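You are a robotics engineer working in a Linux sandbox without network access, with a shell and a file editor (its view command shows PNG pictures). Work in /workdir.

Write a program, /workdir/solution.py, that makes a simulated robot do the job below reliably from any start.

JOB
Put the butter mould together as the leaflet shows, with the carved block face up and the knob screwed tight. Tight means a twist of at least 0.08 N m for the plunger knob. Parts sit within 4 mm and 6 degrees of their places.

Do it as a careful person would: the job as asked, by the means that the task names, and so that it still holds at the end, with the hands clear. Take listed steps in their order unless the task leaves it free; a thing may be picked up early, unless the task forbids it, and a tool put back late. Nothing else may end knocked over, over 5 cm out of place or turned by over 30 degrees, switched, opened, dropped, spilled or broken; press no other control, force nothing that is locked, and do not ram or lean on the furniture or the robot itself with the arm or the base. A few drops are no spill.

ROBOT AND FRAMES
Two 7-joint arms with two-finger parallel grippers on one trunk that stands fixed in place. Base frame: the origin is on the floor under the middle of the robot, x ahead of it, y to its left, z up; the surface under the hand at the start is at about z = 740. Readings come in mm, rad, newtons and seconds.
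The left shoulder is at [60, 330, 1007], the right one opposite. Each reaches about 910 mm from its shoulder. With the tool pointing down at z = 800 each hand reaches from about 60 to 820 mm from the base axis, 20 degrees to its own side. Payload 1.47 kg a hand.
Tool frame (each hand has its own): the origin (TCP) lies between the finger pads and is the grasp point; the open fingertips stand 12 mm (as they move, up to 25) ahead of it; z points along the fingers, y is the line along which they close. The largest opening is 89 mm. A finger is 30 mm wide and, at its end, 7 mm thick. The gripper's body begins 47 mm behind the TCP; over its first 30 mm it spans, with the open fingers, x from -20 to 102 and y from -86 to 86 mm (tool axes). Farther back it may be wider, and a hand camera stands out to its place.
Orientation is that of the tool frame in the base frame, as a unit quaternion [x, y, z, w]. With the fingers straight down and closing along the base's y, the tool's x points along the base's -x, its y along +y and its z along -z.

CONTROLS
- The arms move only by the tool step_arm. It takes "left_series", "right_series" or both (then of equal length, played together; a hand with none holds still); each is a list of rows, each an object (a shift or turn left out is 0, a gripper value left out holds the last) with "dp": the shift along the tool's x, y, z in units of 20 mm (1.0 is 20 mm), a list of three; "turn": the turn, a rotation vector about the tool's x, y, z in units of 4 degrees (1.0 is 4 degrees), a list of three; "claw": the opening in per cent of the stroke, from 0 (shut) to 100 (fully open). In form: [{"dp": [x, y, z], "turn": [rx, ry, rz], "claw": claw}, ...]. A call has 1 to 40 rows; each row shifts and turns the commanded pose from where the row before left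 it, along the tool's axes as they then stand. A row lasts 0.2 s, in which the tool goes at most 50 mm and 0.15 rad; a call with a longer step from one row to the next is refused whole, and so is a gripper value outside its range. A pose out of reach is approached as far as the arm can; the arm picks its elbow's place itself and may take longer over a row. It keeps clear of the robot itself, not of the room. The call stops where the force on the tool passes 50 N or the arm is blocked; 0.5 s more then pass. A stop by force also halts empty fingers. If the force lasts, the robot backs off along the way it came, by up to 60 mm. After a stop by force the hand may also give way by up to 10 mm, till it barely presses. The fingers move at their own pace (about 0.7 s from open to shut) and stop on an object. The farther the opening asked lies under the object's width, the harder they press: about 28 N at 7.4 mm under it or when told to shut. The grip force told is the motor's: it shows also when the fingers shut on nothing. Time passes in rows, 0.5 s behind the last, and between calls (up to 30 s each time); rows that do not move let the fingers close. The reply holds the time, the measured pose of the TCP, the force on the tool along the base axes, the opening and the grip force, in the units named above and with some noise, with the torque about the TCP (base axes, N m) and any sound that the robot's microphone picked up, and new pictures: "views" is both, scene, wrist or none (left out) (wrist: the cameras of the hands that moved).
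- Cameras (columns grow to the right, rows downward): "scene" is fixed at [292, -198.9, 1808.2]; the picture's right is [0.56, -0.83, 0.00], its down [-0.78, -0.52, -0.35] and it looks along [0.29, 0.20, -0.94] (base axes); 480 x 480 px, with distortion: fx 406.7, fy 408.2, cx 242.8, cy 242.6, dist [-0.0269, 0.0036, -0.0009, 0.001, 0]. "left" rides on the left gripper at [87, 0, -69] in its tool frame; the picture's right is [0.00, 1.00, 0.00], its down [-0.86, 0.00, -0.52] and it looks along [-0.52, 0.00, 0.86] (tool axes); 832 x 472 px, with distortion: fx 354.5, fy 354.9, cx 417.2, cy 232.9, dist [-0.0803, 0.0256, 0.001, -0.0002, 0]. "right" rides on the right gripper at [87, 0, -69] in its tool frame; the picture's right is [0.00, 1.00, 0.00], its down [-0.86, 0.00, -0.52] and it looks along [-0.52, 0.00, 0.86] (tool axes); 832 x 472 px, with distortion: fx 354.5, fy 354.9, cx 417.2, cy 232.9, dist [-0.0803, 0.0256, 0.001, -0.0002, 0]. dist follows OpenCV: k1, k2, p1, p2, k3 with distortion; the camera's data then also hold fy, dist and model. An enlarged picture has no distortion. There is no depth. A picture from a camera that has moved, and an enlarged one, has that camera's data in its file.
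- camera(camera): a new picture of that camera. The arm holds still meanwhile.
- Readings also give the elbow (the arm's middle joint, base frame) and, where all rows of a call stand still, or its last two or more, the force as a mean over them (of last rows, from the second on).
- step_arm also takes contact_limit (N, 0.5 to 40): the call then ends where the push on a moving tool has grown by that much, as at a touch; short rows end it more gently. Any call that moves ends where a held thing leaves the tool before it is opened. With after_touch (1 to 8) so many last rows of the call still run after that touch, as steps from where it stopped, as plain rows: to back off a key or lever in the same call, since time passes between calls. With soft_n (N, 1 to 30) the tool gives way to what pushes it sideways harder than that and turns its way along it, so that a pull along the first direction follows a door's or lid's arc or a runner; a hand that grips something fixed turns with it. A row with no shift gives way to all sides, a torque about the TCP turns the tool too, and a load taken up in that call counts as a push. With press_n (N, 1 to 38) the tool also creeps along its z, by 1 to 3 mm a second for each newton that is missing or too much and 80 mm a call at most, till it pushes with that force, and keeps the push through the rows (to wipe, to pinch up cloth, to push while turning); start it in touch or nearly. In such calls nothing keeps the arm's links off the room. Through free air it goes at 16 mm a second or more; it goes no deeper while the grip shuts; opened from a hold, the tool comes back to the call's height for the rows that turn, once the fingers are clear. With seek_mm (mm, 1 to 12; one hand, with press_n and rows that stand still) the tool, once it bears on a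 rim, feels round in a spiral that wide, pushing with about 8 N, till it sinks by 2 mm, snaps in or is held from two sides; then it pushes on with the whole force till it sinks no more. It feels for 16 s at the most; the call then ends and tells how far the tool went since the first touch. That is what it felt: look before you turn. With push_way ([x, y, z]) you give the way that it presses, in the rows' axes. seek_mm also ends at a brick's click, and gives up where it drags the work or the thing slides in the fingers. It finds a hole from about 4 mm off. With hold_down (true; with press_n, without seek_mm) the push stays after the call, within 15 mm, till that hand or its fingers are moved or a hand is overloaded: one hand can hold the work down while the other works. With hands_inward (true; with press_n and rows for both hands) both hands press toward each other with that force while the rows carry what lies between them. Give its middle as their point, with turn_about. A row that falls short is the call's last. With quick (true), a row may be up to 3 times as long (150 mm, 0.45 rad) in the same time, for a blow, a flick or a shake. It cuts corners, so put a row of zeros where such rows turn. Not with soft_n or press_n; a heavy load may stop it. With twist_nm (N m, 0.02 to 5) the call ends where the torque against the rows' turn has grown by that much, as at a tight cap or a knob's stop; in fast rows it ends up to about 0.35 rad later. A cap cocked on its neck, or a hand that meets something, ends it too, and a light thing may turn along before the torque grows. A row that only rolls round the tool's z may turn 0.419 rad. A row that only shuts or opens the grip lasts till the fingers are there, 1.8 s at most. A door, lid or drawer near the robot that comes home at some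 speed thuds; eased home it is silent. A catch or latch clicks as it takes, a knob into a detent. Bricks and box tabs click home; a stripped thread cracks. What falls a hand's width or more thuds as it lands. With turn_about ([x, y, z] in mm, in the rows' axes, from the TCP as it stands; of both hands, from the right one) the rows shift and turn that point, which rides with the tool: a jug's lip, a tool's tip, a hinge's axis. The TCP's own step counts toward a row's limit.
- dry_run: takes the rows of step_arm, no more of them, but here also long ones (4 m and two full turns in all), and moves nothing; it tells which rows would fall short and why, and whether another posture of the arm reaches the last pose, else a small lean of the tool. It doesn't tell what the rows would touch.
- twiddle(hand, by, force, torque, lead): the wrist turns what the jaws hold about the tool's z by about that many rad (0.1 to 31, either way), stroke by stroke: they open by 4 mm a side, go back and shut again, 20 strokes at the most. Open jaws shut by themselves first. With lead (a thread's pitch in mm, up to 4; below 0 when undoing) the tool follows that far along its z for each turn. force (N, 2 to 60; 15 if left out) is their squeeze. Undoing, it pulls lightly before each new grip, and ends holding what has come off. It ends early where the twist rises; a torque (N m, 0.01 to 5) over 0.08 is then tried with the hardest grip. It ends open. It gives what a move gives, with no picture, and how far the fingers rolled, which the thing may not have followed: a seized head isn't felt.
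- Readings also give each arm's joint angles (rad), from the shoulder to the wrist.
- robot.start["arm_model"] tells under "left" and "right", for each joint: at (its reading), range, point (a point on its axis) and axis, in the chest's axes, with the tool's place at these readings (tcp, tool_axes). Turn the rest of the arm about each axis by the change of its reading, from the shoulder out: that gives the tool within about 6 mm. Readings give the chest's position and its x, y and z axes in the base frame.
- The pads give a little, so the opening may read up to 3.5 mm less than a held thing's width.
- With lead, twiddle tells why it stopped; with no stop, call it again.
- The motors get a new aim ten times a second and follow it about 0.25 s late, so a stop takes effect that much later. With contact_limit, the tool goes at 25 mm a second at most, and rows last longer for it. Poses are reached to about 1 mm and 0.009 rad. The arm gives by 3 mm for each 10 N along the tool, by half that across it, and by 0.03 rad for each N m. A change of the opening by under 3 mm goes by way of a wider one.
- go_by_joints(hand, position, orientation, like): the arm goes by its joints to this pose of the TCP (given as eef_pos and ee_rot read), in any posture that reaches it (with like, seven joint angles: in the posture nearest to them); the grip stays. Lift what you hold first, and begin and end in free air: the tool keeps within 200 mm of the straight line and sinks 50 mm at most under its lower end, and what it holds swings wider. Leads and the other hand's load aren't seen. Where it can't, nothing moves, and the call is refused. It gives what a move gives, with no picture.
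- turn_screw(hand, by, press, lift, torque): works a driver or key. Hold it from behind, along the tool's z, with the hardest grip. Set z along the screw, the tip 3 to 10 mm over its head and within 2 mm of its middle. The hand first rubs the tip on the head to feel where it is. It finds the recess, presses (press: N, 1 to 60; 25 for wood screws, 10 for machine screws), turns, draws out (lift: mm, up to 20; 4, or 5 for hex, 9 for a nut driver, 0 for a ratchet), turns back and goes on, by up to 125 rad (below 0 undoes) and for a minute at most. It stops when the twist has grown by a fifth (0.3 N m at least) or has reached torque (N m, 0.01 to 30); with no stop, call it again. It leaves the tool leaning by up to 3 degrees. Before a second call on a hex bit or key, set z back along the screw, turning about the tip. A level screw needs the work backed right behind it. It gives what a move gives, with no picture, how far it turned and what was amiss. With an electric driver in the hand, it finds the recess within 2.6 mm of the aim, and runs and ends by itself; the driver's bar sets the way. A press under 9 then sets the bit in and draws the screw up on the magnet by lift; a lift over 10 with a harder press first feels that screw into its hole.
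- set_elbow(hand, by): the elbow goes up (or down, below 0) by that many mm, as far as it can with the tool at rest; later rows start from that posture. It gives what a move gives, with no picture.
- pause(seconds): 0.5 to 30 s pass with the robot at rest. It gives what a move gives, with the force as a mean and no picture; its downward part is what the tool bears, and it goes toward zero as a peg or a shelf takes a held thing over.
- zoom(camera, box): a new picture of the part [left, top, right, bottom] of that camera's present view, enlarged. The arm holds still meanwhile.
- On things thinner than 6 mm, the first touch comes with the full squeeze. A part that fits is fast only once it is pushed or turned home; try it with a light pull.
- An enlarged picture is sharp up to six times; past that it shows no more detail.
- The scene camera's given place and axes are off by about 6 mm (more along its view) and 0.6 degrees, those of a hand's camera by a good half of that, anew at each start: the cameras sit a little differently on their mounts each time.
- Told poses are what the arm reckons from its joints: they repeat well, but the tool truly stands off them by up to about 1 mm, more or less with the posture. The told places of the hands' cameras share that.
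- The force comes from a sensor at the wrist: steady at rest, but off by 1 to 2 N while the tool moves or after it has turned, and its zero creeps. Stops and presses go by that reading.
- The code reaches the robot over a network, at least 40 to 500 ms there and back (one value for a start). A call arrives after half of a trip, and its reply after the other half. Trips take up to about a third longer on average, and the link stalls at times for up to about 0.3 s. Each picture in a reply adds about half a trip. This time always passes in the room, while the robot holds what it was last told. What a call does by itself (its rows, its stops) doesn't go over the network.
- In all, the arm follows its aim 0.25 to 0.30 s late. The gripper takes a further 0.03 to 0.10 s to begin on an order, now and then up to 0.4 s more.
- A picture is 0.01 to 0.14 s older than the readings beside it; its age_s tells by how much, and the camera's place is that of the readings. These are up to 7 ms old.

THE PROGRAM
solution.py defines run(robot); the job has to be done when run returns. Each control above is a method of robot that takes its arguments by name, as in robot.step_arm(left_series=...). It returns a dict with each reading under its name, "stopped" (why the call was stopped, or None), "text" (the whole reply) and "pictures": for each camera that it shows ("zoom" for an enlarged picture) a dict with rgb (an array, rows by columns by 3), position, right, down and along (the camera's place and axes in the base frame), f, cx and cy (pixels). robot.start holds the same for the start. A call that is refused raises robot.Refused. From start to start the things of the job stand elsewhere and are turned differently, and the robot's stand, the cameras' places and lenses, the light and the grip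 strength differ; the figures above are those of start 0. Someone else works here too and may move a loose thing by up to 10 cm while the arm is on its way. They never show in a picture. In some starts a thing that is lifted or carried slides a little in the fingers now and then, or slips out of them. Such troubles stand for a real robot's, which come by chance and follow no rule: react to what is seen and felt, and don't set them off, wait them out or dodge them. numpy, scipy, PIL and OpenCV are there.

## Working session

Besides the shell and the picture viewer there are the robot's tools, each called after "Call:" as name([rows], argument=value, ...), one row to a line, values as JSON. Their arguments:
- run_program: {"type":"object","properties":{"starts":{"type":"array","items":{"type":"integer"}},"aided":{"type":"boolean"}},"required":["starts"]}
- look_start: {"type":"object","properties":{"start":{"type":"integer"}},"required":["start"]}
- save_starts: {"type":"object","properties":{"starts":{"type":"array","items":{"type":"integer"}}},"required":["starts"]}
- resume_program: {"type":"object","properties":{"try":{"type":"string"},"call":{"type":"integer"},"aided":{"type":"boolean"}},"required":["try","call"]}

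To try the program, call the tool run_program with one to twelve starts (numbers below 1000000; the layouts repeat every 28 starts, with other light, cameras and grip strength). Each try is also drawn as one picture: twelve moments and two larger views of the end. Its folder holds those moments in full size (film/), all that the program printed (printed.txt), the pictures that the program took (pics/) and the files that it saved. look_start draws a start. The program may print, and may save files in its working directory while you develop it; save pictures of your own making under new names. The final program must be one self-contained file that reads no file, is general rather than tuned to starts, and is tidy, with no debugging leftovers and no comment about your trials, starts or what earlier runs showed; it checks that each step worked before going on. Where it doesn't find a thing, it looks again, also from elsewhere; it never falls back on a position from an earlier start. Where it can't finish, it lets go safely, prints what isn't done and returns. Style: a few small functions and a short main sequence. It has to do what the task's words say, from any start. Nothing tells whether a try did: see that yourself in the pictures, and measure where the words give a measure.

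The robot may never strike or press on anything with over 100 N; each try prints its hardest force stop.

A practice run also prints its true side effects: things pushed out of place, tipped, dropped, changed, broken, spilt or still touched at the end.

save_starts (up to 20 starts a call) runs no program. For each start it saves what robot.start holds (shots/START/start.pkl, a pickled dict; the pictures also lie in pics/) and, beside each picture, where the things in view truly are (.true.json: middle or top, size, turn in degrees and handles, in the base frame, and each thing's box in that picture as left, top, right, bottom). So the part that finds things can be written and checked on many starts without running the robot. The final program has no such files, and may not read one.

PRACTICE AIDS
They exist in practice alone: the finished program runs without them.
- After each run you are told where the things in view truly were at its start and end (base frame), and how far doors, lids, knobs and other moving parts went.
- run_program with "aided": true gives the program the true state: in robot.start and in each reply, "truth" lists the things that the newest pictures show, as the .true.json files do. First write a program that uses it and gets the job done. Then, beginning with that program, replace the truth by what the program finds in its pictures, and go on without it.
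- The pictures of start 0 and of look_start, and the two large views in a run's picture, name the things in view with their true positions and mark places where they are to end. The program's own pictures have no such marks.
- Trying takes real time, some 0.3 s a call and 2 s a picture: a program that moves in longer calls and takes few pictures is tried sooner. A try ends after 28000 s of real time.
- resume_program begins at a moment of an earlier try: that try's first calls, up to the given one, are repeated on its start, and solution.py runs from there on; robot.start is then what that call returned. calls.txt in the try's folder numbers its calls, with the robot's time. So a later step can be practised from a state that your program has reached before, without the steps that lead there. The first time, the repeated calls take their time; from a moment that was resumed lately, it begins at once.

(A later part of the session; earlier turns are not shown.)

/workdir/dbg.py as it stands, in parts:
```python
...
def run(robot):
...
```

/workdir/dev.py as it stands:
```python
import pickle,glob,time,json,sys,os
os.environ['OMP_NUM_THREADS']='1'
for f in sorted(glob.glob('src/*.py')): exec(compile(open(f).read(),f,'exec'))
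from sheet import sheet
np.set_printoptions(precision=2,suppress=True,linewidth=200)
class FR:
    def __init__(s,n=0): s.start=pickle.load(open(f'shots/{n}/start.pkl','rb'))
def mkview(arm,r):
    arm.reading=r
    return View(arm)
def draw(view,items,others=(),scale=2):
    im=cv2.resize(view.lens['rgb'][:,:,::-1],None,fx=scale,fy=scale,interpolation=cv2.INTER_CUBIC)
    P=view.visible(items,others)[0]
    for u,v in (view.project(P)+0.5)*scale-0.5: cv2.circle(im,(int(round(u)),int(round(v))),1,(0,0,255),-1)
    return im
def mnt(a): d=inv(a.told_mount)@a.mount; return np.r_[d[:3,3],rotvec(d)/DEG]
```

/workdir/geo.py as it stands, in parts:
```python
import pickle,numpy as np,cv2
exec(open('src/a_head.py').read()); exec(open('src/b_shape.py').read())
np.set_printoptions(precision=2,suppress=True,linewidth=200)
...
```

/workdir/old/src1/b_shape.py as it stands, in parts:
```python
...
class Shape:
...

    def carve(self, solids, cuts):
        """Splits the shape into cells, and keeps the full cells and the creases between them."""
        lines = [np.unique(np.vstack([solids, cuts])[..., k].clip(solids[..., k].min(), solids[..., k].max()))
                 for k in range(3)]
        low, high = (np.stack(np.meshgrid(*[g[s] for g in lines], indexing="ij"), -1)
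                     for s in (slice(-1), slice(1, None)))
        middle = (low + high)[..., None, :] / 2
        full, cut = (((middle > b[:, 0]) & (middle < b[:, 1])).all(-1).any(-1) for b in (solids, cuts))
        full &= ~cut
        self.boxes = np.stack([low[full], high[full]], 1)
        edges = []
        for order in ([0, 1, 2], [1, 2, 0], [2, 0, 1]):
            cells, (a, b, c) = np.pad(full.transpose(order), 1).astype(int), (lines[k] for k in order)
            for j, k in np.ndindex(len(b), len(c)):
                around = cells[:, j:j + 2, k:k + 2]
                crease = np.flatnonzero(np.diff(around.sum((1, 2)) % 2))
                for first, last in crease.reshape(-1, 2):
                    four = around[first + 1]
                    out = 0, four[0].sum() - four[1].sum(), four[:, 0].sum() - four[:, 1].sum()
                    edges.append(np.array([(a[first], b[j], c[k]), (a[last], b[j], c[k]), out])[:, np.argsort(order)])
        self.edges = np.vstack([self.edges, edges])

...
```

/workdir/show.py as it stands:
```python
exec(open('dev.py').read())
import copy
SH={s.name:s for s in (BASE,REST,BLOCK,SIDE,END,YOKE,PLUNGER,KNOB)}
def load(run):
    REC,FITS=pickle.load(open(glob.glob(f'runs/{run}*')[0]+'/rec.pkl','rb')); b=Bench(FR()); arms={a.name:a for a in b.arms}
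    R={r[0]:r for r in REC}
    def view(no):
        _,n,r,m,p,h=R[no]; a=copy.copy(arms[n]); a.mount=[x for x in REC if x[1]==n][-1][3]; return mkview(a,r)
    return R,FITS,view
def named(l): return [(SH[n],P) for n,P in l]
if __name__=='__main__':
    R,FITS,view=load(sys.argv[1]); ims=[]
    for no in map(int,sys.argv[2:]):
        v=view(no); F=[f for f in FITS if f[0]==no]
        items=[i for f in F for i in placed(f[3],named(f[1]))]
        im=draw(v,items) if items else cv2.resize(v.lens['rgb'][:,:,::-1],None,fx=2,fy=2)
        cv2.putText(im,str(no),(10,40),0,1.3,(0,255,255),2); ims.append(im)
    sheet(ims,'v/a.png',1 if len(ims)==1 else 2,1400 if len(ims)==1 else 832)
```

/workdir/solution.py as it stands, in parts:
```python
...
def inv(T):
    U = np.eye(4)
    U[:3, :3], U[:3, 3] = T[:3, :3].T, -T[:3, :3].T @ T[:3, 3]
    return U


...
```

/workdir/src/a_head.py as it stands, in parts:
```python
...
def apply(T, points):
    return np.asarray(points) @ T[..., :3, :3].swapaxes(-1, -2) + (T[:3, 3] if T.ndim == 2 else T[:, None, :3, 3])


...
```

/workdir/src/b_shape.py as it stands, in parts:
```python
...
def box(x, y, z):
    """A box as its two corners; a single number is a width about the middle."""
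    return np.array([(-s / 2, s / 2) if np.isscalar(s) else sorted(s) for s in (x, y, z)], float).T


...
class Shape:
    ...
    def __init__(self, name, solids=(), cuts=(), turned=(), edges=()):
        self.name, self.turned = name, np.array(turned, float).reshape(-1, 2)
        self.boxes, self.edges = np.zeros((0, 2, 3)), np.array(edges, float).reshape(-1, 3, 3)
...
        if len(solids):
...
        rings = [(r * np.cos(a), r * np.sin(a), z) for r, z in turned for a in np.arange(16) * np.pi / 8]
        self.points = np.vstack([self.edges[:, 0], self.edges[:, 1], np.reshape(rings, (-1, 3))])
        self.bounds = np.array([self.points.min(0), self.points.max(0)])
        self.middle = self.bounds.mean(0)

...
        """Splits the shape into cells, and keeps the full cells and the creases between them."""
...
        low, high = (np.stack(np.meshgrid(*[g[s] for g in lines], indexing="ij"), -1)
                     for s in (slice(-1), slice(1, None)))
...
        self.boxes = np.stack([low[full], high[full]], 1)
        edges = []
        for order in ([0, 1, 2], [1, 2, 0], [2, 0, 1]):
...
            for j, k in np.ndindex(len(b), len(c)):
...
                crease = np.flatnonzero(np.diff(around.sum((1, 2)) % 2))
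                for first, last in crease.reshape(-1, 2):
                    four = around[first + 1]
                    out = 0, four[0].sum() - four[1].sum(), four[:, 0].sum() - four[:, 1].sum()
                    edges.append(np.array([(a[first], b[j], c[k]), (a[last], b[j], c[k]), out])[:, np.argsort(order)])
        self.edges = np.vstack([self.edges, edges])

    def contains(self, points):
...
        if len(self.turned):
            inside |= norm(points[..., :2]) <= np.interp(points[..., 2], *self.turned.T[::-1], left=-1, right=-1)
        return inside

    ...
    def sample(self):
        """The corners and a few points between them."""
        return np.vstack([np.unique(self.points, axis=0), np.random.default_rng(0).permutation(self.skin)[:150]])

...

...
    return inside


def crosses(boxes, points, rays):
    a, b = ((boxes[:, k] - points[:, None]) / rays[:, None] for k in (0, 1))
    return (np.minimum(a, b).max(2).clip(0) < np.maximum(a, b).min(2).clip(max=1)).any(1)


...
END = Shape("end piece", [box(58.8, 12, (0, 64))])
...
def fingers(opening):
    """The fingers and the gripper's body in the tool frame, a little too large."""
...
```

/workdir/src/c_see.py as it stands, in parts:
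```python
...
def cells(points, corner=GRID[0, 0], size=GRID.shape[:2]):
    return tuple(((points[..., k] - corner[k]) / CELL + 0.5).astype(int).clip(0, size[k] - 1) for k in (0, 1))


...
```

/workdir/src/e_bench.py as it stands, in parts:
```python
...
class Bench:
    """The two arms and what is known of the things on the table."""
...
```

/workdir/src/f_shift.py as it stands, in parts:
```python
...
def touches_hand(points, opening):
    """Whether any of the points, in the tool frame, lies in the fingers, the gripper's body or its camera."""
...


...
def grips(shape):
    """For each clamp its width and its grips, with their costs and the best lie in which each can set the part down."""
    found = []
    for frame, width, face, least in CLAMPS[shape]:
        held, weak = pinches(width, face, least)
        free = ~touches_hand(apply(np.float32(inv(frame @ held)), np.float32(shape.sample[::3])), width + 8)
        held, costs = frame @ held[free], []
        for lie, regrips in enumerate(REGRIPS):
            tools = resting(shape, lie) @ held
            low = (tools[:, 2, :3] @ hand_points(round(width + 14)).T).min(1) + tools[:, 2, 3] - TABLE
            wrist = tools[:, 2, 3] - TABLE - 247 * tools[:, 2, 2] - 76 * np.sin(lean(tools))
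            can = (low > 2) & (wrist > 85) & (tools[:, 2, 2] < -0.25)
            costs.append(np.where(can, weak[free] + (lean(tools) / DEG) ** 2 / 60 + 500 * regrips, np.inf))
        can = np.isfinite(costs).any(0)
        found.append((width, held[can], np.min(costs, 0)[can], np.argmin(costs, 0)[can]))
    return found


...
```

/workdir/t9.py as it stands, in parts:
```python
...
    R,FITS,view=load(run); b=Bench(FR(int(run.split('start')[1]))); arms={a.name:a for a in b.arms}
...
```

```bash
        bench.tight, arm.aim = "torque asked" in stopped, arm.tool
        if bench.tight:
            return


def fit_part(bench, shape):
    """Puts a part of this kind in its place, or first brings it to where a hand can do so."""
    part = bench.busy = loose_part(bench, shape)
    if part.lost or bench.base.lost:
        raise Trouble(f"the {shape.name if part.lost else 'mould'} is not found")
    heights = bench.heights(5, part)
    plan = choose(bench, heights, shape, part.pose)
    if not plan:
        return shift_part(bench, part, lambda T: choose(bench, heights, shape, T))
    arm, grip, place = plan
    on_thread = shape is KNOB and seat_of(bench, part, ENTRY[KNOB] - 3) is not None
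    pick(bench, arm, part, grip)
    if not on_thread:
        travel(bench, arm, lifted(bench.base.pose @ place @ inv(arm.hold), HOVER[shape]))
        (set_on_thread if shape is KNOB else insert)(bench, arm, place)
    if shape is KNOB:
        tighten(bench, arm)
        release(arm, grip.opening)
        part.pose = bench.base.pose @ place
        return look_again(bench, part.pose[:3, 3])
    release(arm, grip.width + 8)
    view = arm.look()
    seen = sight_base(bench, view)
    T, share = fit([view], part.items, seen @ place, bench.others(part), (1, 1, 1.5, 0.7, 0.7, 1))
    part.pose = bench.base.pose @ inv(seen) @ T
    if share < 0.7 or seat_of(bench, part) is None:
        raise Trouble(f"the {shape.name} is not seen in its place")


def free_hands(bench):
    """Sets down what a hand still holds, and notes what has slipped out of it."""
    for arm in bench.arms:
        part = arm.part
        if part and not arm.holding:
            part.pose, part.lost, arm.part = arm.tool @ arm.hold, True, None
        elif part is bench.base and part:
            release(arm, GRASP[BASE][0] + GRASP[BASE][2])
            part.pose = flat(*part.pose[:2, 3], TABLE, heading(part.pose))
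        elif part:
            lie = max(range(len(LIES)), key=lambda lie: LIES[lie][2, :3] @ (arm.tool @ arm.hold)[2, :3])
            goals = spots_for(bench, arm, part, resting(part.shape, lie), inv(arm.hold), arm.tool)
            set_down(bench, arm, goals[0]) if len(goals) else release(arm, arm.width + 14)


def recover(bench):
    """Frees the hands, and looks how things stand where the trouble arose."""
    free_hands(bench)
    suspect = next((thing for thing in bench.things if thing.lost), bench.busy)
    look_again(bench, apply(suspect.pose, suspect.shape.middle))


def assemble(bench):
    """Works through the leaflet's steps; after any trouble it looks again and goes on from what it sees."""
    base_placed, troubled = bool(bench.base.fitted), False
    for _ in range(60):
        try:
            if troubled:
                recover(bench)
            troubled, left = False, missing(bench)
            if not left:
                return
            base_placed = base_placed or place_base(bench)
            if base_placed:
                fit_part(bench, left[0])
        except Trouble as trouble:
            print(trouble)
            troubled = True


def run(robot):
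    bench = Bench(robot)
    for arm in bench.arms:
        arm.unwind()
    take_stock(bench, (0, 0, 0))
    assemble(bench)
    for arm in bench.arms:
        arm.park()


E
cat > t9.py <<'E'
exec(open('show.py').read().split("if __name__")[0])
class Stop(Exception): pass
def stock(run):
    R,FITS,view=load(run); b=Bench(FR()); arms={a.name:a for a in b.arms}
    V=[mkview(arms[R[n][1]],R[n][2]) for n in sorted(R)[:8]]
    globals()['survey']=lambda *a:V
    t=time.time(); take_stock(b,0); print(run,'stock',round(time.time()-t,1)); return b
if __name__=='__main__':
    b=stock('020_start24')
    for th in b.things: print(th.shape.name,th.pose[:3,3],round(heading(th.pose)/DEG))
    t=time.time(); m=base_moves(b); print(m[0][:3,3],heading(m[0])/DEG,m[2].name,time.time()-t); b.base.pose=m[0]
    for sh in (BLOCK,SIDE,END,YOKE,PLUNGER,KNOB):
        p=loose_part(b,sh); t=time.time(); H=b.heights(5,p); c=choose(b,H,sh,p.pose); print(sh.name,c and c[0].name,round(time.time()-t,2))
        t=time.time(); g=grips(sh); print('  grips',[(len(x[1]),np.bincount(x[3],minlength=6).tolist()) for x in g[:3]],round(time.time()-t,1))
E
python3 t9.py
```

```text
020_start24 stock 22.4
base [459.17 241.13 740.  ] 10
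rest [604.64 446.39 740.  ] -117
plunger [615.82 -27.35 740.  ] 137
block [693.64 164.84 740.  ] 54
yoke [ 500.62 -142.92  740.  ] 95
yoke [ 719.83 -147.81  740.  ] 120
knob [ 564.17 -238.9   740.  ] 0
[360. 120. 740.] 10.318270525134439 left 0.220750093460083
block left 0.01
  grips [(9453, [1427, 3344, 3612, 0, 0, 1070]), (12311, [0, 3902, 4185, 2150, 2074, 0])] 16.7
side left 0.01
  grips [(12153, [4051, 2927, 3049, 0, 0, 2126]), (6500, [0, 2528, 2649, 678, 645, 0])] 22.5
end piece left 0.02
  grips [(15239, [4520, 3655, 3750, 0, 0, 3314]), (8809, [3544, 0, 0, 869, 892, 3504]), (8841, [0, 3475, 3477, 971, 918, 0])] 22.4
yoke right 0.02
  grips [(10593, [4765, 2326, 2316, 0, 0, 1186]), (3074, [0, 1153, 956, 519, 446, 0])] 14.5
plunger right 0.01
  grips [(8593, [67, 2682, 3004, 0, 0, 2840]), (4056, [2125, 919, 1012, 0, 0, 0]), (4636, [3009, 816, 811, 0, 0, 0])] 50.5
knob right 0.02
  grips [(5685, [0, 1464, 1456, 1339, 1426, 0]), (7050, [2631, 1799, 1787, 0, 0, 833]), (3505, [2640, 3, 5, 0, 0, 857])] 45.9
```

```bash
cd /workdir && python3 - <<'E'
s=open('src/b_shape.py').read()
s=s.replace('''        if len(solids):
            self.carve(np.array(solids), np.array(cuts).reshape(-1, 2, 3))
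''','''        self.solids, self.cuts = np.reshape(solids, (-1, 2, 3)), np.reshape(cuts, (-1, 2, 3))
        if len(solids):
            self.carve()
''').replace('''    def carve(self, solids, cuts):
        """Splits the shape into cells, and keeps the full cells and the creases between them."""
        lines = [np.unique(np.vstack([solids, cuts])[..., k].clip(solids[..., k].min(), solids[..., k].max()))
                 for k in range(3)]
''','''    def carve(self):
        """Splits the shape into cells, and keeps the full cells and the creases between them."""
        corners = np.vstack([self.solids, self.cuts]).clip(self.solids.min((0, 1)), self.solids.max((0, 1)))
        lines = [np.unique(corners[..., k]) for k in range(3)]
''').replace('''        middle = (low + high)[..., None, :] / 2
        full, cut = (((middle > b[:, 0]) & (middle < b[:, 1])).all(-1).any(-1) for b in (solids, cuts))
        full &= ~cut
''','''        full = within(self.solids, (low + high) / 2) & ~within(self.cuts, (low + high) / 2)
''').replace('''        inside = np.zeros(points.shape[:-1], bool)
        for low, high in self.boxes:
            inside |= ((points >= low) & (points <= high)).all(-1)
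''','''        inside = within(self.solids, points) & ~within(self.cuts, points)
''').replace('''def crosses(boxes''','''def within(boxes, points):
    x, y, z = np.moveaxis(points, -1, 0).copy()
    inside = np.zeros(x.shape, bool)
    for (x0, y0, z0), (x1, y1, z1) in boxes:
        inside |= (x >= x0) & (x <= x1) & (y >= y0) & (y <= y1) & (z >= z0) & (z <= z1)
    return inside


def crosses(boxes''').replace("cells, (a, b, c) = np.pad","filled, (a, b, c) = np.pad").replace("around = cells[:","around = filled[:")
open('src/b_shape.py','w').write(s)
s=open('src/f_shift.py').read()
s=s.replace('''    near = (abs(points - (30, 0, -90)) < (76, 50, 48)).all(-1)
    return (near | fingers(round(opening)).contains(points)).any(-1)''','''    return within([*fingers(round(opening)).solids, box((-46, 106), 100, (-138, -42))], points).any(-1)''')
s=s.replace("apply(inv(frame @ held), shape.sample[::3])","apply(np.float32(inv(frame @ held)), np.float32(shape.sample[::3]))")
open('src/f_shift.py','w').write(s)
s=open('t9.py').read().replace("Bench(FR())","Bench(FR(int(run.split('start')[1])))")
open('t9.py','w').write(s)
E
cat > t10.py <<'E'
exec(open('dev.py').read())
import cProfile,pstats
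p=cProfile.Profile(); p.enable(); grips(END); grips(KNOB); p.disable(); pstats.Stats(p).sort_stats('tottime').print_stats(8)
E
python3 t10.py | tail -16 | cut -c1-150
```

```text
         53454 function calls (53450 primitive calls) in 1.894 seconds

   Ordered by: internal time
   List reduced from 210 to 8 due to restriction <8>

   ncalls  tottime  percall  cumtime  percall filename:lineno(function)
     2946    0.520    0.000    0.520    0.000 {method 'reduce' of 'numpy.ufunc' objects}
        5    0.295    0.059    1.033    0.207 src/f_shift.py:27(pinches)
        2    0.272    0.136    1.894    0.947 src/f_shift.py:46(grips)
       75    0.253    0.003    0.253    0.003 src/a_head.py:41(apply)
       24    0.225    0.009    0.252    0.010 src/b_shape.py:98(within)
      125    0.066    0.001    0.066    0.001 {built-in method builtins.abs}
```

```bash
cd /workdir && ls && cat mk.sh && wc -l src/*.py dbg.py && cat src/a_head.py src/b_shape.py
```

```text
base.py
dbg.py
dbg0.py
dev.py
dims0.py
geo.py
geo1.py
kin.py
lab.py
layouts.py
lg.sh
main.py
mk.sh
old
pfit.py
pics
runs
sheet.py
shots
show.py
solution.py
src
start0
t1.py
t10.py
t2.py
t3.py
t4.py
t5.py
t6.py
t7.py
t8.py
t9.py
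v
#!/bin/bash
# mk.sh | mk.sh final | mk.sh RUN CALL
cd /workdir; if [ "$1" = final ]; then cat src/*.py > solution.py; else cat src/*.py dbg.py > solution.py
if [ -n "$2" ]; then echo "RESUME = $2, '$(cat runs/$1*/state$2.b64)'" >> solution.py; else echo "RESUME = None" >> solution.py; fi; fi
python3 -c "import ast;ast.parse(open('solution.py').read())"; date
   82 src/a_head.py
  150 src/b_shape.py
  247 src/c_see.py
  104 src/c_tumbled.py
  172 src/d_arm.py
  152 src/e_bench.py
   84 src/f_hand.py
  128 src/f_shift.py
  270 src/g_job.py
   77 dbg.py
 1466 total
"""Puts the butter mould together: block, long sides, end pieces, yokes, plunger, knob.

Lengths are in mm and angles in radians. A pose is a 4 x 4 matrix in the robot's base frame; most helpers
also take a stack of poses. Parts are found by laying their outlines on the edges in the hands' pictures.
"""
import collections
import functools
import itertools

import cv2
import numpy as np
from numpy.linalg import inv
from scipy.ndimage import binary_erosion, grey_closing
from scipy.optimize import least_squares
from scipy.spatial.transform import Rotation

TABLE = 740.0
DEG = np.pi / 180
SAME = np.eye(4)


class Trouble(Exception):
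    """A step did not go as planned."""


def vector(*coordinates):
    return np.stack(np.broadcast_arrays(*coordinates), -1).astype(float)


def pose(xyz=(0, 0, 0), rotvec=(0, 0, 0)):
    xyz, rotvec = np.broadcast_arrays(xyz, rotvec)
    T = np.zeros(xyz.shape[:-1] + (4, 4)) + SAME
    T[..., :3, :3], T[..., :3, 3] = Rotation.from_rotvec(rotvec.astype(float)).as_matrix(), xyz
    return T


def flat(x, y, z, yaw=0.0):
    return pose(vector(x, y, z), vector(0, 0, yaw))


def apply(T, points):
    return np.asarray(points) @ T[..., :3, :3].swapaxes(-1, -2) + (T[:3, 3] if T.ndim == 2 else T[:, None, :3, 3])


def rotvec(T):
    return Rotation.from_matrix(T[..., :3, :3]).as_rotvec()


def heading(T):
    return np.arctan2(T[..., 1, 0], T[..., 0, 0])


def lean(T):
    """The angle between the pose's z and the vertical, up or down."""
    return np.arccos(abs(T[..., 2, 2]).clip(max=1))


def upright(T):
    return flat(*T[:3, 3], heading(T))


def lifted(T, height):
    return flat(0, 0, height) @ T


def about(point, T):
    """The motion T, made about this point."""
    return pose(point) @ T @ pose(np.negative(point))


def norm(v):
    return np.linalg.norm(v, axis=-1)


def unit(v):
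    return v / norm(v)[..., None]


def bearing(angle):
    return vector(np.cos(angle), np.sin(angle), 0)


# ---------------------------------------------------------------- shapes

def box(x, y, z):
    """A box as its two corners; a single number is a width about the middle."""
    return np.array([(-s / 2, s / 2) if np.isscalar(s) else sorted(s) for s in (x, y, z)], float).T


def mirrored(b, axis):
    other = b.copy()
    other[:, axis] = -b[::-1, axis]
    return [b, other]


class Shape:
    """Boxes with boxes cut from them, and a turned profile of (radius, z). The origin is under its middle."""

    def __init__(self, name, solids=(), cuts=(), turned=(), edges=()):
        self.name, self.turned = name, np.array(turned, float).reshape(-1, 2)
        self.boxes, self.edges = np.zeros((0, 2, 3)), np.array(edges, float).reshape(-1, 3, 3)
        self.solids, self.cuts = np.reshape(solids, (-1, 2, 3)), np.reshape(cuts, (-1, 2, 3))
        if len(solids):
            self.carve()
        rings = [(r * np.cos(a), r * np.sin(a), z) for r, z in turned for a in np.arange(16) * np.pi / 8]
        self.points = np.vstack([self.edges[:, 0], self.edges[:, 1], np.reshape(rings, (-1, 3))])
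        self.bounds = np.array([self.points.min(0), self.points.max(0)])
        self.middle = self.bounds.mean(0)

    def carve(self):
        """Splits the shape into cells, and keeps the full cells and the creases between them."""
        corners = np.vstack([self.solids, self.cuts]).clip(self.solids.min((0, 1)), self.solids.max((0, 1)))
        lines = [np.unique(corners[..., k]) for k in range(3)]
        low, high = (np.stack(np.meshgrid(*[g[s] for g in lines], indexing="ij"), -1)
                     for s in (slice(-1), slice(1, None)))
        full = within(self.solids, (low + high) / 2) & ~within(self.cuts, (low + high) / 2)
        self.boxes = np.stack([low[full], high[full]], 1)
        edges = []
        for order in ([0, 1, 2], [1, 2, 0], [2, 0, 1]):
            filled, (a, b, c) = np.pad(full.transpose(order), 1).astype(int), (lines[k] for k in order)
            for j, k in np.ndindex(len(b), len(c)):
                around = filled[:, j:j + 2, k:k + 2]
                crease = np.flatnonzero(np.diff(around.sum((1, 2)) % 2))
                for first, last in crease.reshape(-1, 2):
                    four = around[first + 1]
                    out = 0, four[0].sum() - four[1].sum(), four[:, 0].sum() - four[:, 1].sum()
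                    edges.append(np.array([(a[first], b[j], c[k]), (a[last], b[j], c[k]), out])[:, np.argsort(order)])
        self.edges = np.vstack([self.edges, edges])

    def contains(self, points):
        inside = within(self.solids, points) & ~within(self.cuts, points)
        if len(self.turned):
            inside |= norm(points[..., :2]) <= np.interp(points[..., 2], *self.turned.T[::-1], left=-1, right=-1)
        return inside

    def skin(self):
        """Points all over the surface, close together."""
        grid = vector(*np.ix_(*[np.linspace(low, high, int((high - low) / 1.7) + 2) for low, high in self.bounds.T]))
        inside = self.contains(grid)
        return grid[inside & ~binary_erosion(inside)]

    def sample(self):
        """The corners and a few points between them."""
        return np.vstack([np.unique(self.points, axis=0), np.random.default_rng(0).permutation(self.skin)[:150]])

    def outline(self, eye, step):
        """Points on the lines that may show from the eye, with their tangents and outward directions."""
        lines, found = list(self.edges), []
        for (r0, z0), (r1, z1) in zip(self.turned, self.turned[1:]):
            facing = (r0 + (r1 - r0) * (eye[2] - z0) / (z1 - z0)) / norm(eye[:2]) if z1 != z0 else 2
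            for side in (-1, 1) if abs(facing) < 1 else ():
                angle = np.arctan2(eye[1], eye[0]) + side * np.arccos(facing)
                out = np.array([np.cos(angle), np.sin(angle), 0])
                lines.append((r0 * out + (0, 0, z0), r1 * out + (0, 0, z1), 2 * out))
        for a, b, out in lines:
            s = spread(norm(b - a), step)
            found.append(np.broadcast_arrays(a + s * (b - a), (b - a) / norm(b - a), out))
        for r, z in self.turned:
            angle = 2 * np.pi * spread(2 * np.pi * r, step)
            out = np.cos(angle) * (1, 0, 0) + np.sin(angle) * (0, 1, 0)
            found.append((r * out + (0, 0, z), np.cross((0, 0, 1), out), 2 * out + (0, 0, 0.5)))
        return np.concatenate(found, 1)

    def hides(self, points, eye):
        """Which of the points this shape hides from the eye."""
        ray = eye - points + 1e-9
        hidden = crosses(self.bounds[None], points, ray)
        hidden[hidden] = crosses(self.boxes, points[hidden], ray[hidden])
        for (r0, z0), (r1, z1) in zip(self.turned, self.turned[1:]):
            t0, t1 = np.sort([(z - points[:, 2]) / ray[:, 2] for z in (z0, z1)], 0).clip(0, 1)
            nearest = -(points[:, :2] * ray[:, :2]).sum(1) / (ray[:, :2] ** 2).sum(1)
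            for t in (t0, t1, nearest.clip(t0, t1)) if z1 != z0 else ():
                at = points + t[:, None] * ray
                hidden |= (t1 > t0) & (norm(at[:, :2]) < r0 + (r1 - r0) * (at[:, 2] - z0) / (z1 - z0))
        return hidden


def within(boxes, points):
    x, y, z = np.moveaxis(points, -1, 0).copy()
    inside = np.zeros(x.shape, bool)
    for (x0, y0, z0), (x1, y1, z1) in boxes:
        inside |= (x >= x0) & (x <= x1) & (y >= y0) & (y <= y1) & (z >= z0) & (z <= z1)
    return inside


def crosses(boxes, points, rays):
    a, b = ((boxes[:, k] - points[:, None]) / rays[:, None] for k in (0, 1))
    return (np.minimum(a, b).max(2).clip(0) < np.maximum(a, b).min(2).clip(max=1)).any(1)


def spread(length, step):
    """Fractions along a line, clear of its ends."""
    n = max(1, int(length / step))
    return (np.arange(n)[:, None] + 0.5) / n


BASE = Shape("base", [box(220, 140, (0, 30))],
             mirrored(box(181.4, (25.4, 39.6), (22, 30)), 1) + [box(100.7, 50.8, (26, 30))])
REST = Shape("rest", [box(120, 190, (0, 6)), box(50, 190, (6, 24))],
             [box(50, (y - 7.2, y + 7.2), (6, 24)) for y in (-75, -25, 25, 75)])
BLOCK = Shape("block", [box(99, 51, (0, 16))], edges=[  # the border line on its carved face
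    [(side * x0, side * y0, 16), (side * x1, side * y1, 16), (0, 0, 1)] for side in (-1, 1) for rim in (0, 1)
    for x0, y0, x1, y1 in [(44.5 + rim, -17, 44.5 + rim, 17), (-41, 20.4 + rim, 41, 20.4 + rim)]])
SIDE = Shape("side", [box(180, 13, (0, 60))],
             mirrored(box((49.8, 62.6), (2.6, 6.5), (8, 60)), 0) + mirrored(box((67.6, 84.8), 13, (55, 60)), 0))
END = Shape("end piece", [box(58.8, 12, (0, 64))])
YOKE = Shape("yoke", [box(102.6, 16, (0, 58))], [box(79.4, 16, (0, 24))])
PLUNGER = Shape("plunger", [box(98.4, 50.4, (0, 12.2))],
                turned=[(12, 12.2), (12, 66.3), (11, 67.4), (5.8, 67.4), (5.8, 77.9), (4.9, 79)])
KNOB = Shape("knob", turned=[(14, 0), (14, 18.4), (19.8, 18.4), (21, 25.5), (20, 32.5), (12, 39)])
PADS = Shape("outline of the open fingers", edges=[
    np.multiply(line, (1, side, 1)) for side in (-1, 1) for line in [
        [(-10, 44.4, 10.5), (12, 44.4, 10.5), (0, -1, 1)], [(-14.3, 44.4, -23), (-14.3, 44.4, 7), (-1, -1, 0)],
        [(16.7, 51.4, -6), (16.7, 51.4, 8), (1, 1, 0)]]])


def fingertip(opening):
    """How far the fingertips stand ahead of the TCP."""
    return np.sqrt(55 ** 2 - (opening / 2 - 8) ** 2) - 29.5


@functools.lru_cache
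def fingers(opening):
    """The fingers and the gripper's body in the tool frame, a little too large."""
    tip, y = fingertip(opening), opening / 2
    return Shape("fingers", mirrored(box(35, (y - 1, y + 9), (tip - 43, tip + 1.5)), 1)
                 + mirrored(box(22, (y, y + 15), (tip - 43, tip - 8)), 1)
                 + mirrored(box(35, (min(y, 12) - 1, y + 22), (-47, tip - 38)), 1) + [box(46, 172, (-77, -38))])
```

```bash
cd /workdir && cat src/c_see.py src/c_tumbled.py
```

```text
# ---------------------------------------------------------------- seeing

WOOD, OTHER, GREEN, DARK = range(4)
SURE = 0.55
CELL = 2.5
GRID = np.stack(np.meshgrid(np.arange(150, 1050, CELL), np.arange(-750, 750, CELL), indexing="ij"), -1)


class View:
    """A picture from a hand's camera, with its pixels sorted into wood, table and the like."""

    def __init__(self, arm):
        self.arm, self.lens, self.tool = arm, arm.reading["pictures"][arm.name], arm.tool
        self.hand = [(fingers(round(arm.opening)), self.tool)]
        rgb = self.lens["rgb"].astype(np.float32)
        self.tone = cv2.GaussianBlur(np.sqrt(rgb), (0, 0), 0.7)
        smooth = cv2.GaussianBlur(rgb, (0, 0), 0.8) + 4
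        red = np.log(smooth[..., 0] / smooth[..., 1])
        green = red < min(np.percentile(red, 3) + 0.08, -0.09)
        red -= np.median(red[green]) if green.any() else -0.19
        self.kind = np.select([red > 0.225, red < 0.07, smooth[..., 1] < 0.45 * np.percentile(smooth[..., 1], 70)],
                              [WOOD, GREEN, DARK], OTHER).astype(np.uint8)

    @property
    def camera(self):
        return self.tool @ self.arm.mount

    def pixel(self, x, y, z):
        """Column and row of a point in the camera's frame."""
        x, y = ((side / z.clip(1)).clip(-2, 2) for side in (x, y))
        k1, k2, p1, p2, _ = self.lens["dist"]
        r2 = x * x + y * y
        gain = 1 + (k1 + k2 * r2) * r2 + 2 * p1 * y + 2 * p2 * x
        return self.lens["f"] * (x * gain + p2 * r2) + self.lens["cx"], self.lens["fy"] * (y * gain + p1 * r2) + self.lens["cy"]

    def project(self, points, camera=None):
        points = apply(inv(self.camera if camera is None else camera), points)
        return np.stack(self.pixel(*np.moveaxis(points, -1, 0)), -1)

    def kind_at(self, points):
        at = np.atleast_2d(self.project(points).astype(np.float32).T)
        return cv2.remap(self.kind, np.atleast_2d(at[0]), np.atleast_2d(at[1]), cv2.INTER_NEAREST,
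                         borderValue=DARK).T.reshape(points.shape[:-1])

    def visible(self, items, others):
        """The outline points of the items, a list of (shape, pose), that nothing known hides."""
        eye, found = self.camera[:3, 3], []
        for shape, T in items:
            step = np.clip(norm(eye - T[:3, 3]) / 70, 1.5, 5)
            points, tangents, outward = shape.outline(apply(inv(T), eye), step)
            found.append((apply(T, points), tangents @ T[:3, :3].T, outward @ T[:3, :3].T))
        found = np.concatenate(found, 1)
        at = self.project(found[0])
        found = found[:, ((at > 5) & (at < np.array(self.kind.shape[::-1]) - 6)).all(1)]
        for shape, T in [*items, *others, *self.hand]:
            found = found[:, ~shape.hides(apply(inv(T), found[0] + 0.1 * found[2]), apply(inv(T), eye))]
        return found

    def edges(self, points, tangents, reach):
        """Across each point: the line's normal, and strength and exact offset of the edges within reach pixels."""
        at = self.project(points)
        along = self.project(points + 0.1 * tangents) - at
        along /= norm(along)[:, None] + 1e-12
        normal, offsets = along[:, ::-1] * (-1, 1), np.arange(-reach - 2, reach + 3)
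        probe = (at[:, None, None] + offsets[:, None, None] * normal[:, None, None]
                 + np.linspace(-2, 2, 3)[:, None] * along[:, None, None]).reshape(len(at), -1, 2).astype(np.float32)
        tone = cv2.remap(self.tone, probe[..., 0], probe[..., 1], cv2.INTER_CUBIC, borderMode=cv2.BORDER_REPLICATE)
        tone = tone.reshape(len(at), -1, 3, 3).mean(2)
        slope = norm(tone[:, 2:] - tone[:, :-2]) / 2
        a, b, c = slope[:, :-2], slope[:, 1:-1], slope[:, 2:]
        strength = ((b >= a) & (b > c)) * (b - 0.08).clip(0) / (b + 0.15)
        return normal, strength, offsets[2:-2] + (0.5 * (a - c) / np.minimum(a - 2 * b + c, -1e-6)).clip(-0.5, 0.5)


def placed(T, items):
    return [(shape, T @ place) for shape, place in items]


def gather(views, items, T, others, slack, sigmas):
    """Edge profiles round the items at T, and how each point shifts across its line as T changes by its slack."""
    rows = []
    for view in views:
        points, tangents, _ = view.visible(placed(T, items), others)
        if len(points) > 5:
            shifts = [view.project(apply(T @ pose(*(1e-3 * d).reshape(2, 3)) @ inv(T), points)) for d in np.diag(slack)]
            rows.append((view, points, tangents, (np.stack(shifts, 1) - view.project(points)[:, None]) * 1e3))
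    if not rows:
        return None
    reach = int(min(3 + sigmas * np.percentile(np.concatenate([norm(norm(r[3])) for r in rows]), 80), 70))
    found = []
    for view, points, tangents, shifts in rows:
        normal, strength, offset = view.edges(points, tangents, reach)
        found.append((np.einsum("nkd,nd->nk", shifts, normal), strength, offset))
    return [np.concatenate(f) for f in zip(*found)]


def nearest_edges(strength, offset, guess, width):
    """For each point the edge that best suits the guessed offset: its offset and its weight."""
    weight = strength / (1 + ((offset - guess[:, None]) / width) ** 2) ** 2
    best = np.arange(len(guess)), weight.argmax(1)
    return offset[best], weight[best]


def settle(shift, strength, offset, change, prior, widths):
    """Robust least squares for the change of pose, in units of its slack; also how well the edges then agree."""
    for width in widths:
        seen, weight = nearest_edges(strength, offset, shift @ change, width)
        change = np.linalg.solve(shift.T @ (shift * weight[:, None]) + np.eye(6), shift.T @ (weight * seen) - prior)
    return change, nearest_edges(strength, offset, shift @ change, 1.2)[1].mean()


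def search(shift, strength, offset):
    """The change of pose, within about two slacks, that lays the outline on the most edges."""
    every = slice(None, None, 1 + len(shift) // 400)
    shift, strength, offset = shift[every], strength[every], offset[every]
    reach = strength.shape[1] // 2
    near = cv2.GaussianBlur(cv2.dilate(strength.astype(np.float32), np.ones((1, 3))), (15, 1), 0.6 + reach / 25)
    tries = np.random.default_rng(0).normal(size=(4000, 6)) * np.linspace(0, 1.3, 4000)[:, None] ** 0.4
    at = (tries @ shift.T + reach + 0.5).astype(int).clip(0, 2 * reach)
    best = np.argsort(-near[np.arange(len(shift)), at].mean(1))[:16]
    return max((settle(shift, strength, offset, c, 0, (4, 2.5, 1.5, 1.2)) for c in tries[best]), key=lambda s: s[1])[0]


def fit(views, items, T, others, slack, frame=None):
    """Lays rigidly joined items on the pictures' edges near pose T. Returns the pose and the share that agrees.

    The slack tells how far T may be off along and about the frame's axes (mm and degrees), by default level ones.
    """
    frame = upright(T) if frame is None else frame
    lie, slack, total = inv(frame) @ T, np.multiply(slack, [1] * 3 + [DEG] * 3), np.zeros(6)
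    for sigmas in (2, 0, 0):
        seen = gather(views, placed(lie, items), frame, others, slack, sigmas)
        if seen is None:
            return T, 0.0
        change = search(*seen) if sigmas else settle(*seen, np.zeros(6), total, (1.5, 1, 0.8))[0]
        frame, total = frame @ pose(*(change * slack).reshape(2, 3)), total + change
    return frame @ lie, agreement(views, placed(frame @ lie, items), others).mean()


def agreement(views, items, others):
    """A mark for each point of the items' outline: 1 on an edge, 0 off it, 1 less where the table shows through."""
    marks = [np.zeros(8)]
    for view in views:
        points, tangents, outward = view.visible(items, others)
        if len(points) > 5:
            _, strength, offset = view.edges(points, tangents, 3)
            weight = nearest_edges(strength, offset, np.zeros(len(points)), 1.8)[1]
            marks.append((weight / 0.3).clip(0, 1) - (view.kind_at(points - 2 * outward) == GREEN))
    return np.concatenate(marks)


def sighting(view, items, T, others, slack):
    """Points of the items at T, where their edges truly show in the view, and the edges' weighted normals."""
    U, share = fit([view], items, T, others, slack)
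    points, tangents, _ = view.visible(placed(U, items), others)
    if share < SURE or len(points) < 40:
        return None
    normal, strength, offset = view.edges(points, tangents, 3)
    off, weight = nearest_edges(strength, offset, np.zeros(len(points)), 1)
    return apply(T @ inv(U), points), view.project(points) + off[:, None] * normal, normal * np.sqrt(weight)[:, None]


def calibrate(arm, views, groups):
    """Finds how the arm's camera truly sits, from its own fingers and from things, as (items, pose), seen all round."""
    views, seen = [view for view in views if view.arm is arm], []
    loose = 5 if len(groups) == 1 else 1.5
    slack = loose, loose, 0.7 * loose, 0.3, 0.3, 0.3 * loose
    for (k, view), (n, (items, T)) in itertools.product(enumerate(views), enumerate(groups)):
        others = [item for m, (i, U) in enumerate(groups) if m != n for item in placed(U, i)]
        seen.append((k, n, sighting(view, items, T, others, slack)))
    first = arm.first_view
    pads = sighting(first, [(PADS, SAME)], first.tool, (), (loose, loose, loose, 0, 0, 0.4))
    slack = np.r_[[3] * 3, [0.35 * DEG] * 3, ([0.2] * 3 + [0.02 * DEG] * 3) * len(views), [5, 5, 3 * DEG] * len(groups)]

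    def misfit(x):
        change = (x * slack).reshape(-1, 3)
        mount = arm.told_mount @ pose(*change[:2])
        cameras = [view.tool @ pose(*change[2 * k + 2:2 * k + 4]) @ mount for k, view in enumerate(views)]
        moves = [T @ flat(dx, dy, 0, turn) @ inv(T) for (_, T), (dx, dy, turn) in zip(groups, change[-len(groups):])]
        sights = [(views[k], inv(moves[n]) @ cameras[k], 0.4, *s) for k, n, s in seen if s]
        sights += [(first, first.tool @ mount, 2.5, *pads)] if pads else []
        return np.concatenate([x] + [weight * ((view.project(points, camera) - at) * normal).sum(1)
                                     for view, camera, weight, points, at, normal in sights])

    best = least_squares(misfit, np.zeros(len(slack)), loss="soft_l1", max_nfev=12).x * slack
    arm.mount = arm.told_mount @ pose(best[:3], best[3:6])


def level(views, height):
    """For each cell of the grid at this height over the table, how many views show each kind."""
    points = np.dstack([GRID, np.full(GRID.shape[:2], TABLE + height)]).astype(np.float32)
    kinds = np.array([view.kind_at(points) for view in views])
    return [(kinds == kind).sum(0) for kind in (WOOD, OTHER, GREEN)]


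def wood_map(views):
    """The cells over which there may be wood, by all the views."""
    return np.any([(wood > other) & (green == 0) for wood, other, green in (level(views, h) for h in (7, 28, 45))], 0)


def cells(points, corner=GRID[0, 0], size=GRID.shape[:2]):
    return tuple(((points[..., k] - corner[k]) / CELL + 0.5).astype(int).clip(0, size[k] - 1) for k in (0, 1))


def footprint(items, corner=GRID[0, 0], size=GRID.shape[:2]):
    """The height of the items over each cell, 0 where there is none."""
    heights = np.zeros(size)
    for shape, T in items:
        points = apply(T, shape.skin)
        np.maximum.at(heights, cells(points, corner, size), points[:, 2] - TABLE)
    return heights


def grown(grid, margin):
    size = 2 * round(margin / CELL) + 1
    return cv2.dilate(grid.astype(np.float32), cv2.getStructuringElement(cv2.MORPH_ELLIPSE, (size, size)))


def distance_to(grid):
    return CELL * cv2.distanceTransform(np.uint8(grid == 0), cv2.DIST_L2, 5)


def guesses(wood, items, turn, count=4):
    """Poses at which the upright items best fill a patch of wood with no wood round it."""
    radius = max(norm(apply(T, shape.points)[:, :2]).max() for shape, T in items) + 16
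    half, scores = int(radius / CELL), []
    yaws = np.arange(0, turn, min(7 / radius, 12 * DEG)) if turn else [0]
    for yaw in yaws:
        inside = footprint(placed(flat(0, 0, TABLE, yaw), items), (-half * CELL,) * 2, (2 * half + 1,) * 2) > 0
        ring = grown(inside, 12) - grown(inside, 3)
        scores.append(cv2.filter2D(wood, -1, np.float32(inside / inside.sum() - ring / ring.sum())))
    best, found = np.max(scores, 0), []
    while len(found) < count and best.max() > 0.45:
        i, j = np.unravel_index(best.argmax(), best.shape)
        found.append(flat(*GRID[i, j], TABLE, yaws[np.argmax([s[i, j] for s in scores])]))
        best[norm(GRID - GRID[i, j]) < 0.6 * radius] = 0
    return found


def detect(views, wood, items, others):
    """The upright pose on the table at which the items best agree with the views, and the share that agrees."""
    free = np.float32(wood & (grown(footprint(others), 3) == 0))
    turn = 0 if items[0][0] is KNOB else np.pi * min(len(items), 2)
    fits = [fit(views, items, T, others, (4, 4, 0, 0, 0, 4 * bool(turn))) for T in guesses(free, items, turn)]
    return max(fits, key=lambda f: f[1], default=(SAME, 0))


# ---------------------------------------------------------------- finding a part that lies anyhow

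TURNS = pose(rotvec=Rotation.create_group("O").as_rotvec())


@functools.lru_cache
def sketches(shape):
    """For 12 x 24 directions of view: some points of the shape's outline, their tangents, and its length."""
    lines, lengths = [], []
    for up, around in (np.array(list(np.ndindex(12, 24))) + 0.5) * 15 * DEG:
        eye = shape.middle + 250 * vector(np.sin(up) * np.cos(around), np.sin(up) * np.sin(around), np.cos(up))
        line = shape.outline(eye, 3)
        line = line[:2, ~shape.hides(line[0] + 0.1 * line[2], eye)]
        lines.append(line[:, (spread(40, 1)[:, 0] * line.shape[1]).astype(int)].reshape(-1, 3))
        lengths.append(line.shape[1])
    return np.float32(lines), np.array(lengths)


def stray_edges(view, others):
    """For each of eight directions, how far each pixel is from an edge of wood that nothing known explains."""
    tone = cv2.GaussianBlur(view.tone, (0, 0), 0.8)
    dx, dy = (cv2.Sobel(tone, -1, k, 1 - k) for k in (1, 0))
    direction = np.arctan2(2 * (dx * dy).sum(2), (dx * dx - dy * dy).sum(2)) / 2 + np.pi / 2
    edges = cv2.Canny(np.int16(100 * dx), np.int16(100 * dy), 80, 140, L2gradient=True)
    edges *= cv2.dilate(np.uint8(view.kind == WOOD), np.ones((5, 5)))
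    points, tangents, _ = view.visible(others, [])
    cv2.polylines(edges, np.int32(view.project(np.stack([points - 2.5 * tangents, points + 2.5 * tangents], 1)) + 0.5),
                  False, 0, 3)
    return np.array([cv2.distanceTransform(np.uint8((edges == 0) | (abs(np.sin(direction - way)) > 0.33)), cv2.DIST_L2, 3)
                     for way in spread(8, 1) * np.pi])


def reward_maps(view, distances, blur):
    """What an outline's point earns at each pixel, by its direction."""
    green = cv2.distanceTransform(np.uint8(view.kind == GREEN), cv2.DIST_L2, 3)
    rewards = 1 / (1 + (distances / blur) ** 2) - 0.15 - (green / blur - 0.5).clip(0, 1) * 0.5
    return np.pad(rewards[:, 1:-1, 1:-1], ((0, 0), (1, 1), (1, 1)))


def score(views, rewards, shape, poses):
    """How well the shape's outline at each of many poses lies on the stray edges."""
    lines, lengths = sketches(shape)
    total = np.zeros(len(poses))
    for view, reward in zip(views, rewards):
        T = np.float32(inv(view.camera) @ poses)
        eye = -(T[:, None, :3, 3] @ T[:, :3, :3])[:, 0] - shape.middle
        up, around = np.arccos(eye[:, 2] / (norm(eye) + 0.01)), np.arctan2(eye[:, 1], eye[:, 0])
        nearest = (up // (15 * DEG) * 24 + around // (15 * DEG) % 24).astype(int)
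        points, tangents = np.split(T[:, :3, :3] @ lines[nearest].swapaxes(1, 2), 2, 2)
        points = points + T[:, :3, 3:]
        along = tangents[:, :2] * points[:, 2:] - points[:, :2] * tangents[:, 2:]
        way = (np.arctan2(along[:, 1], along[:, 0]) * (8 / np.pi) + 8).astype(int) % 8
        u, v = (np.int32(at + 0.5).clip(0, size - 1) for at, size in zip(view.pixel(*points.swapaxes(0, 1)), reward.shape[::-1]))
        total += reward[way, v, u].mean(1) * lengths[nearest]
    return total


def dropped(shape, spots, heights, random):
    """Poses of the shape over these spots, turned at random, and resting on the table or on what stands there."""
    n = len(spots)
    squared = flat(0, 0, 0, random.uniform(0, 2 * np.pi, n)) @ TURNS[random.integers(24, size=n)]
    poses = pose(vector(*spots.T, 0), random.normal(size=(n, 3)) * random.choice([0, 0.2, 0.7], (n, 1))) @ squared
    poses = poses @ pose(-shape.middle)
    points = apply(np.float32(poses), np.float32(shape.sample[::4]))
    on_table = -apply(poses, np.unique(shape.points, axis=0))[..., 2].min(1)
    on_things = np.maximum(on_table, (heights[cells(points)] - points[..., 2]).max(1))
    return lifted(poses, TABLE + on_table + (on_things - on_table) * random.uniform(-0.3, 2, n).clip(0, 1))


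def climb(views, strays, shape, poses, random):
    """Improves the best of the poses by small random changes, against ever sharper edges."""
    for blur, keep in ((9, 400), (6, 200), (4, 80), (2.5, 40)):
        rewards = [reward_maps(view, stray, blur) for view, stray in zip(views, strays)]
        scores = np.concatenate([score(views, rewards, shape, some) for some in np.array_split(poses, 1 + len(poses) // 3000)])
        poses = poses[np.argsort(-scores)[:keep]]
        for _ in range(8):
            steps = random.normal(size=(keep * 16, 6)) * random.uniform(0, blur / 2, (keep * 16, 1))
            steps[::16] = 0
            tries = poses.repeat(16, 0) @ about(shape.middle, pose(steps[:, :3], steps[:, 3:] / 30))
            poses = tries[16 * np.arange(keep) + score(views, rewards, shape, tries).reshape(keep, 16).argmax(1)]
    return poses[np.argsort(-score(views, rewards, shape, poses))]


def find(views, shape, near, others):
    """The pose of a part that has fallen or been moved near this point, and the share that agrees."""
    random, heights = np.random.default_rng(0), footprint(others)
    wood = GRID[wood_map(views) & (heights == 0)]
    spots = np.vstack([near[:2] + random.normal(size=(60000, 2)) * random.choice([20, 50], (60000, 1)),
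                       random.choice(wood, 40000) if len(wood) else wood])
    poses = np.concatenate([dropped(shape, some, heights, random) for some in np.array_split(spots, 20)])
    poses = climb(views, [stray_edges(view, others) for view in views], shape, poses, random)
    size, items = np.ptp(shape.bounds, axis=0), [(shape, SAME)]
    flips = [about(shape.middle, T) for T in TURNS if norm(abs(T[:3, :3] @ size) - size) < 10]

    def refined(T):
        return fit(views, items, T, others, (1.5, 1.5, 1.5, 2, 2, 2), pose(apply(T, shape.middle)))

    def support(T):
        return (agreement(views, placed(T, items), others) - 0.5).sum()

    best = max((refined(T)[0] for T in poses[[0, 1, 3, 8, 20]]), key=support)
    return max((refined(best @ flip) for flip in flips), key=lambda f: support(f[0]))
```

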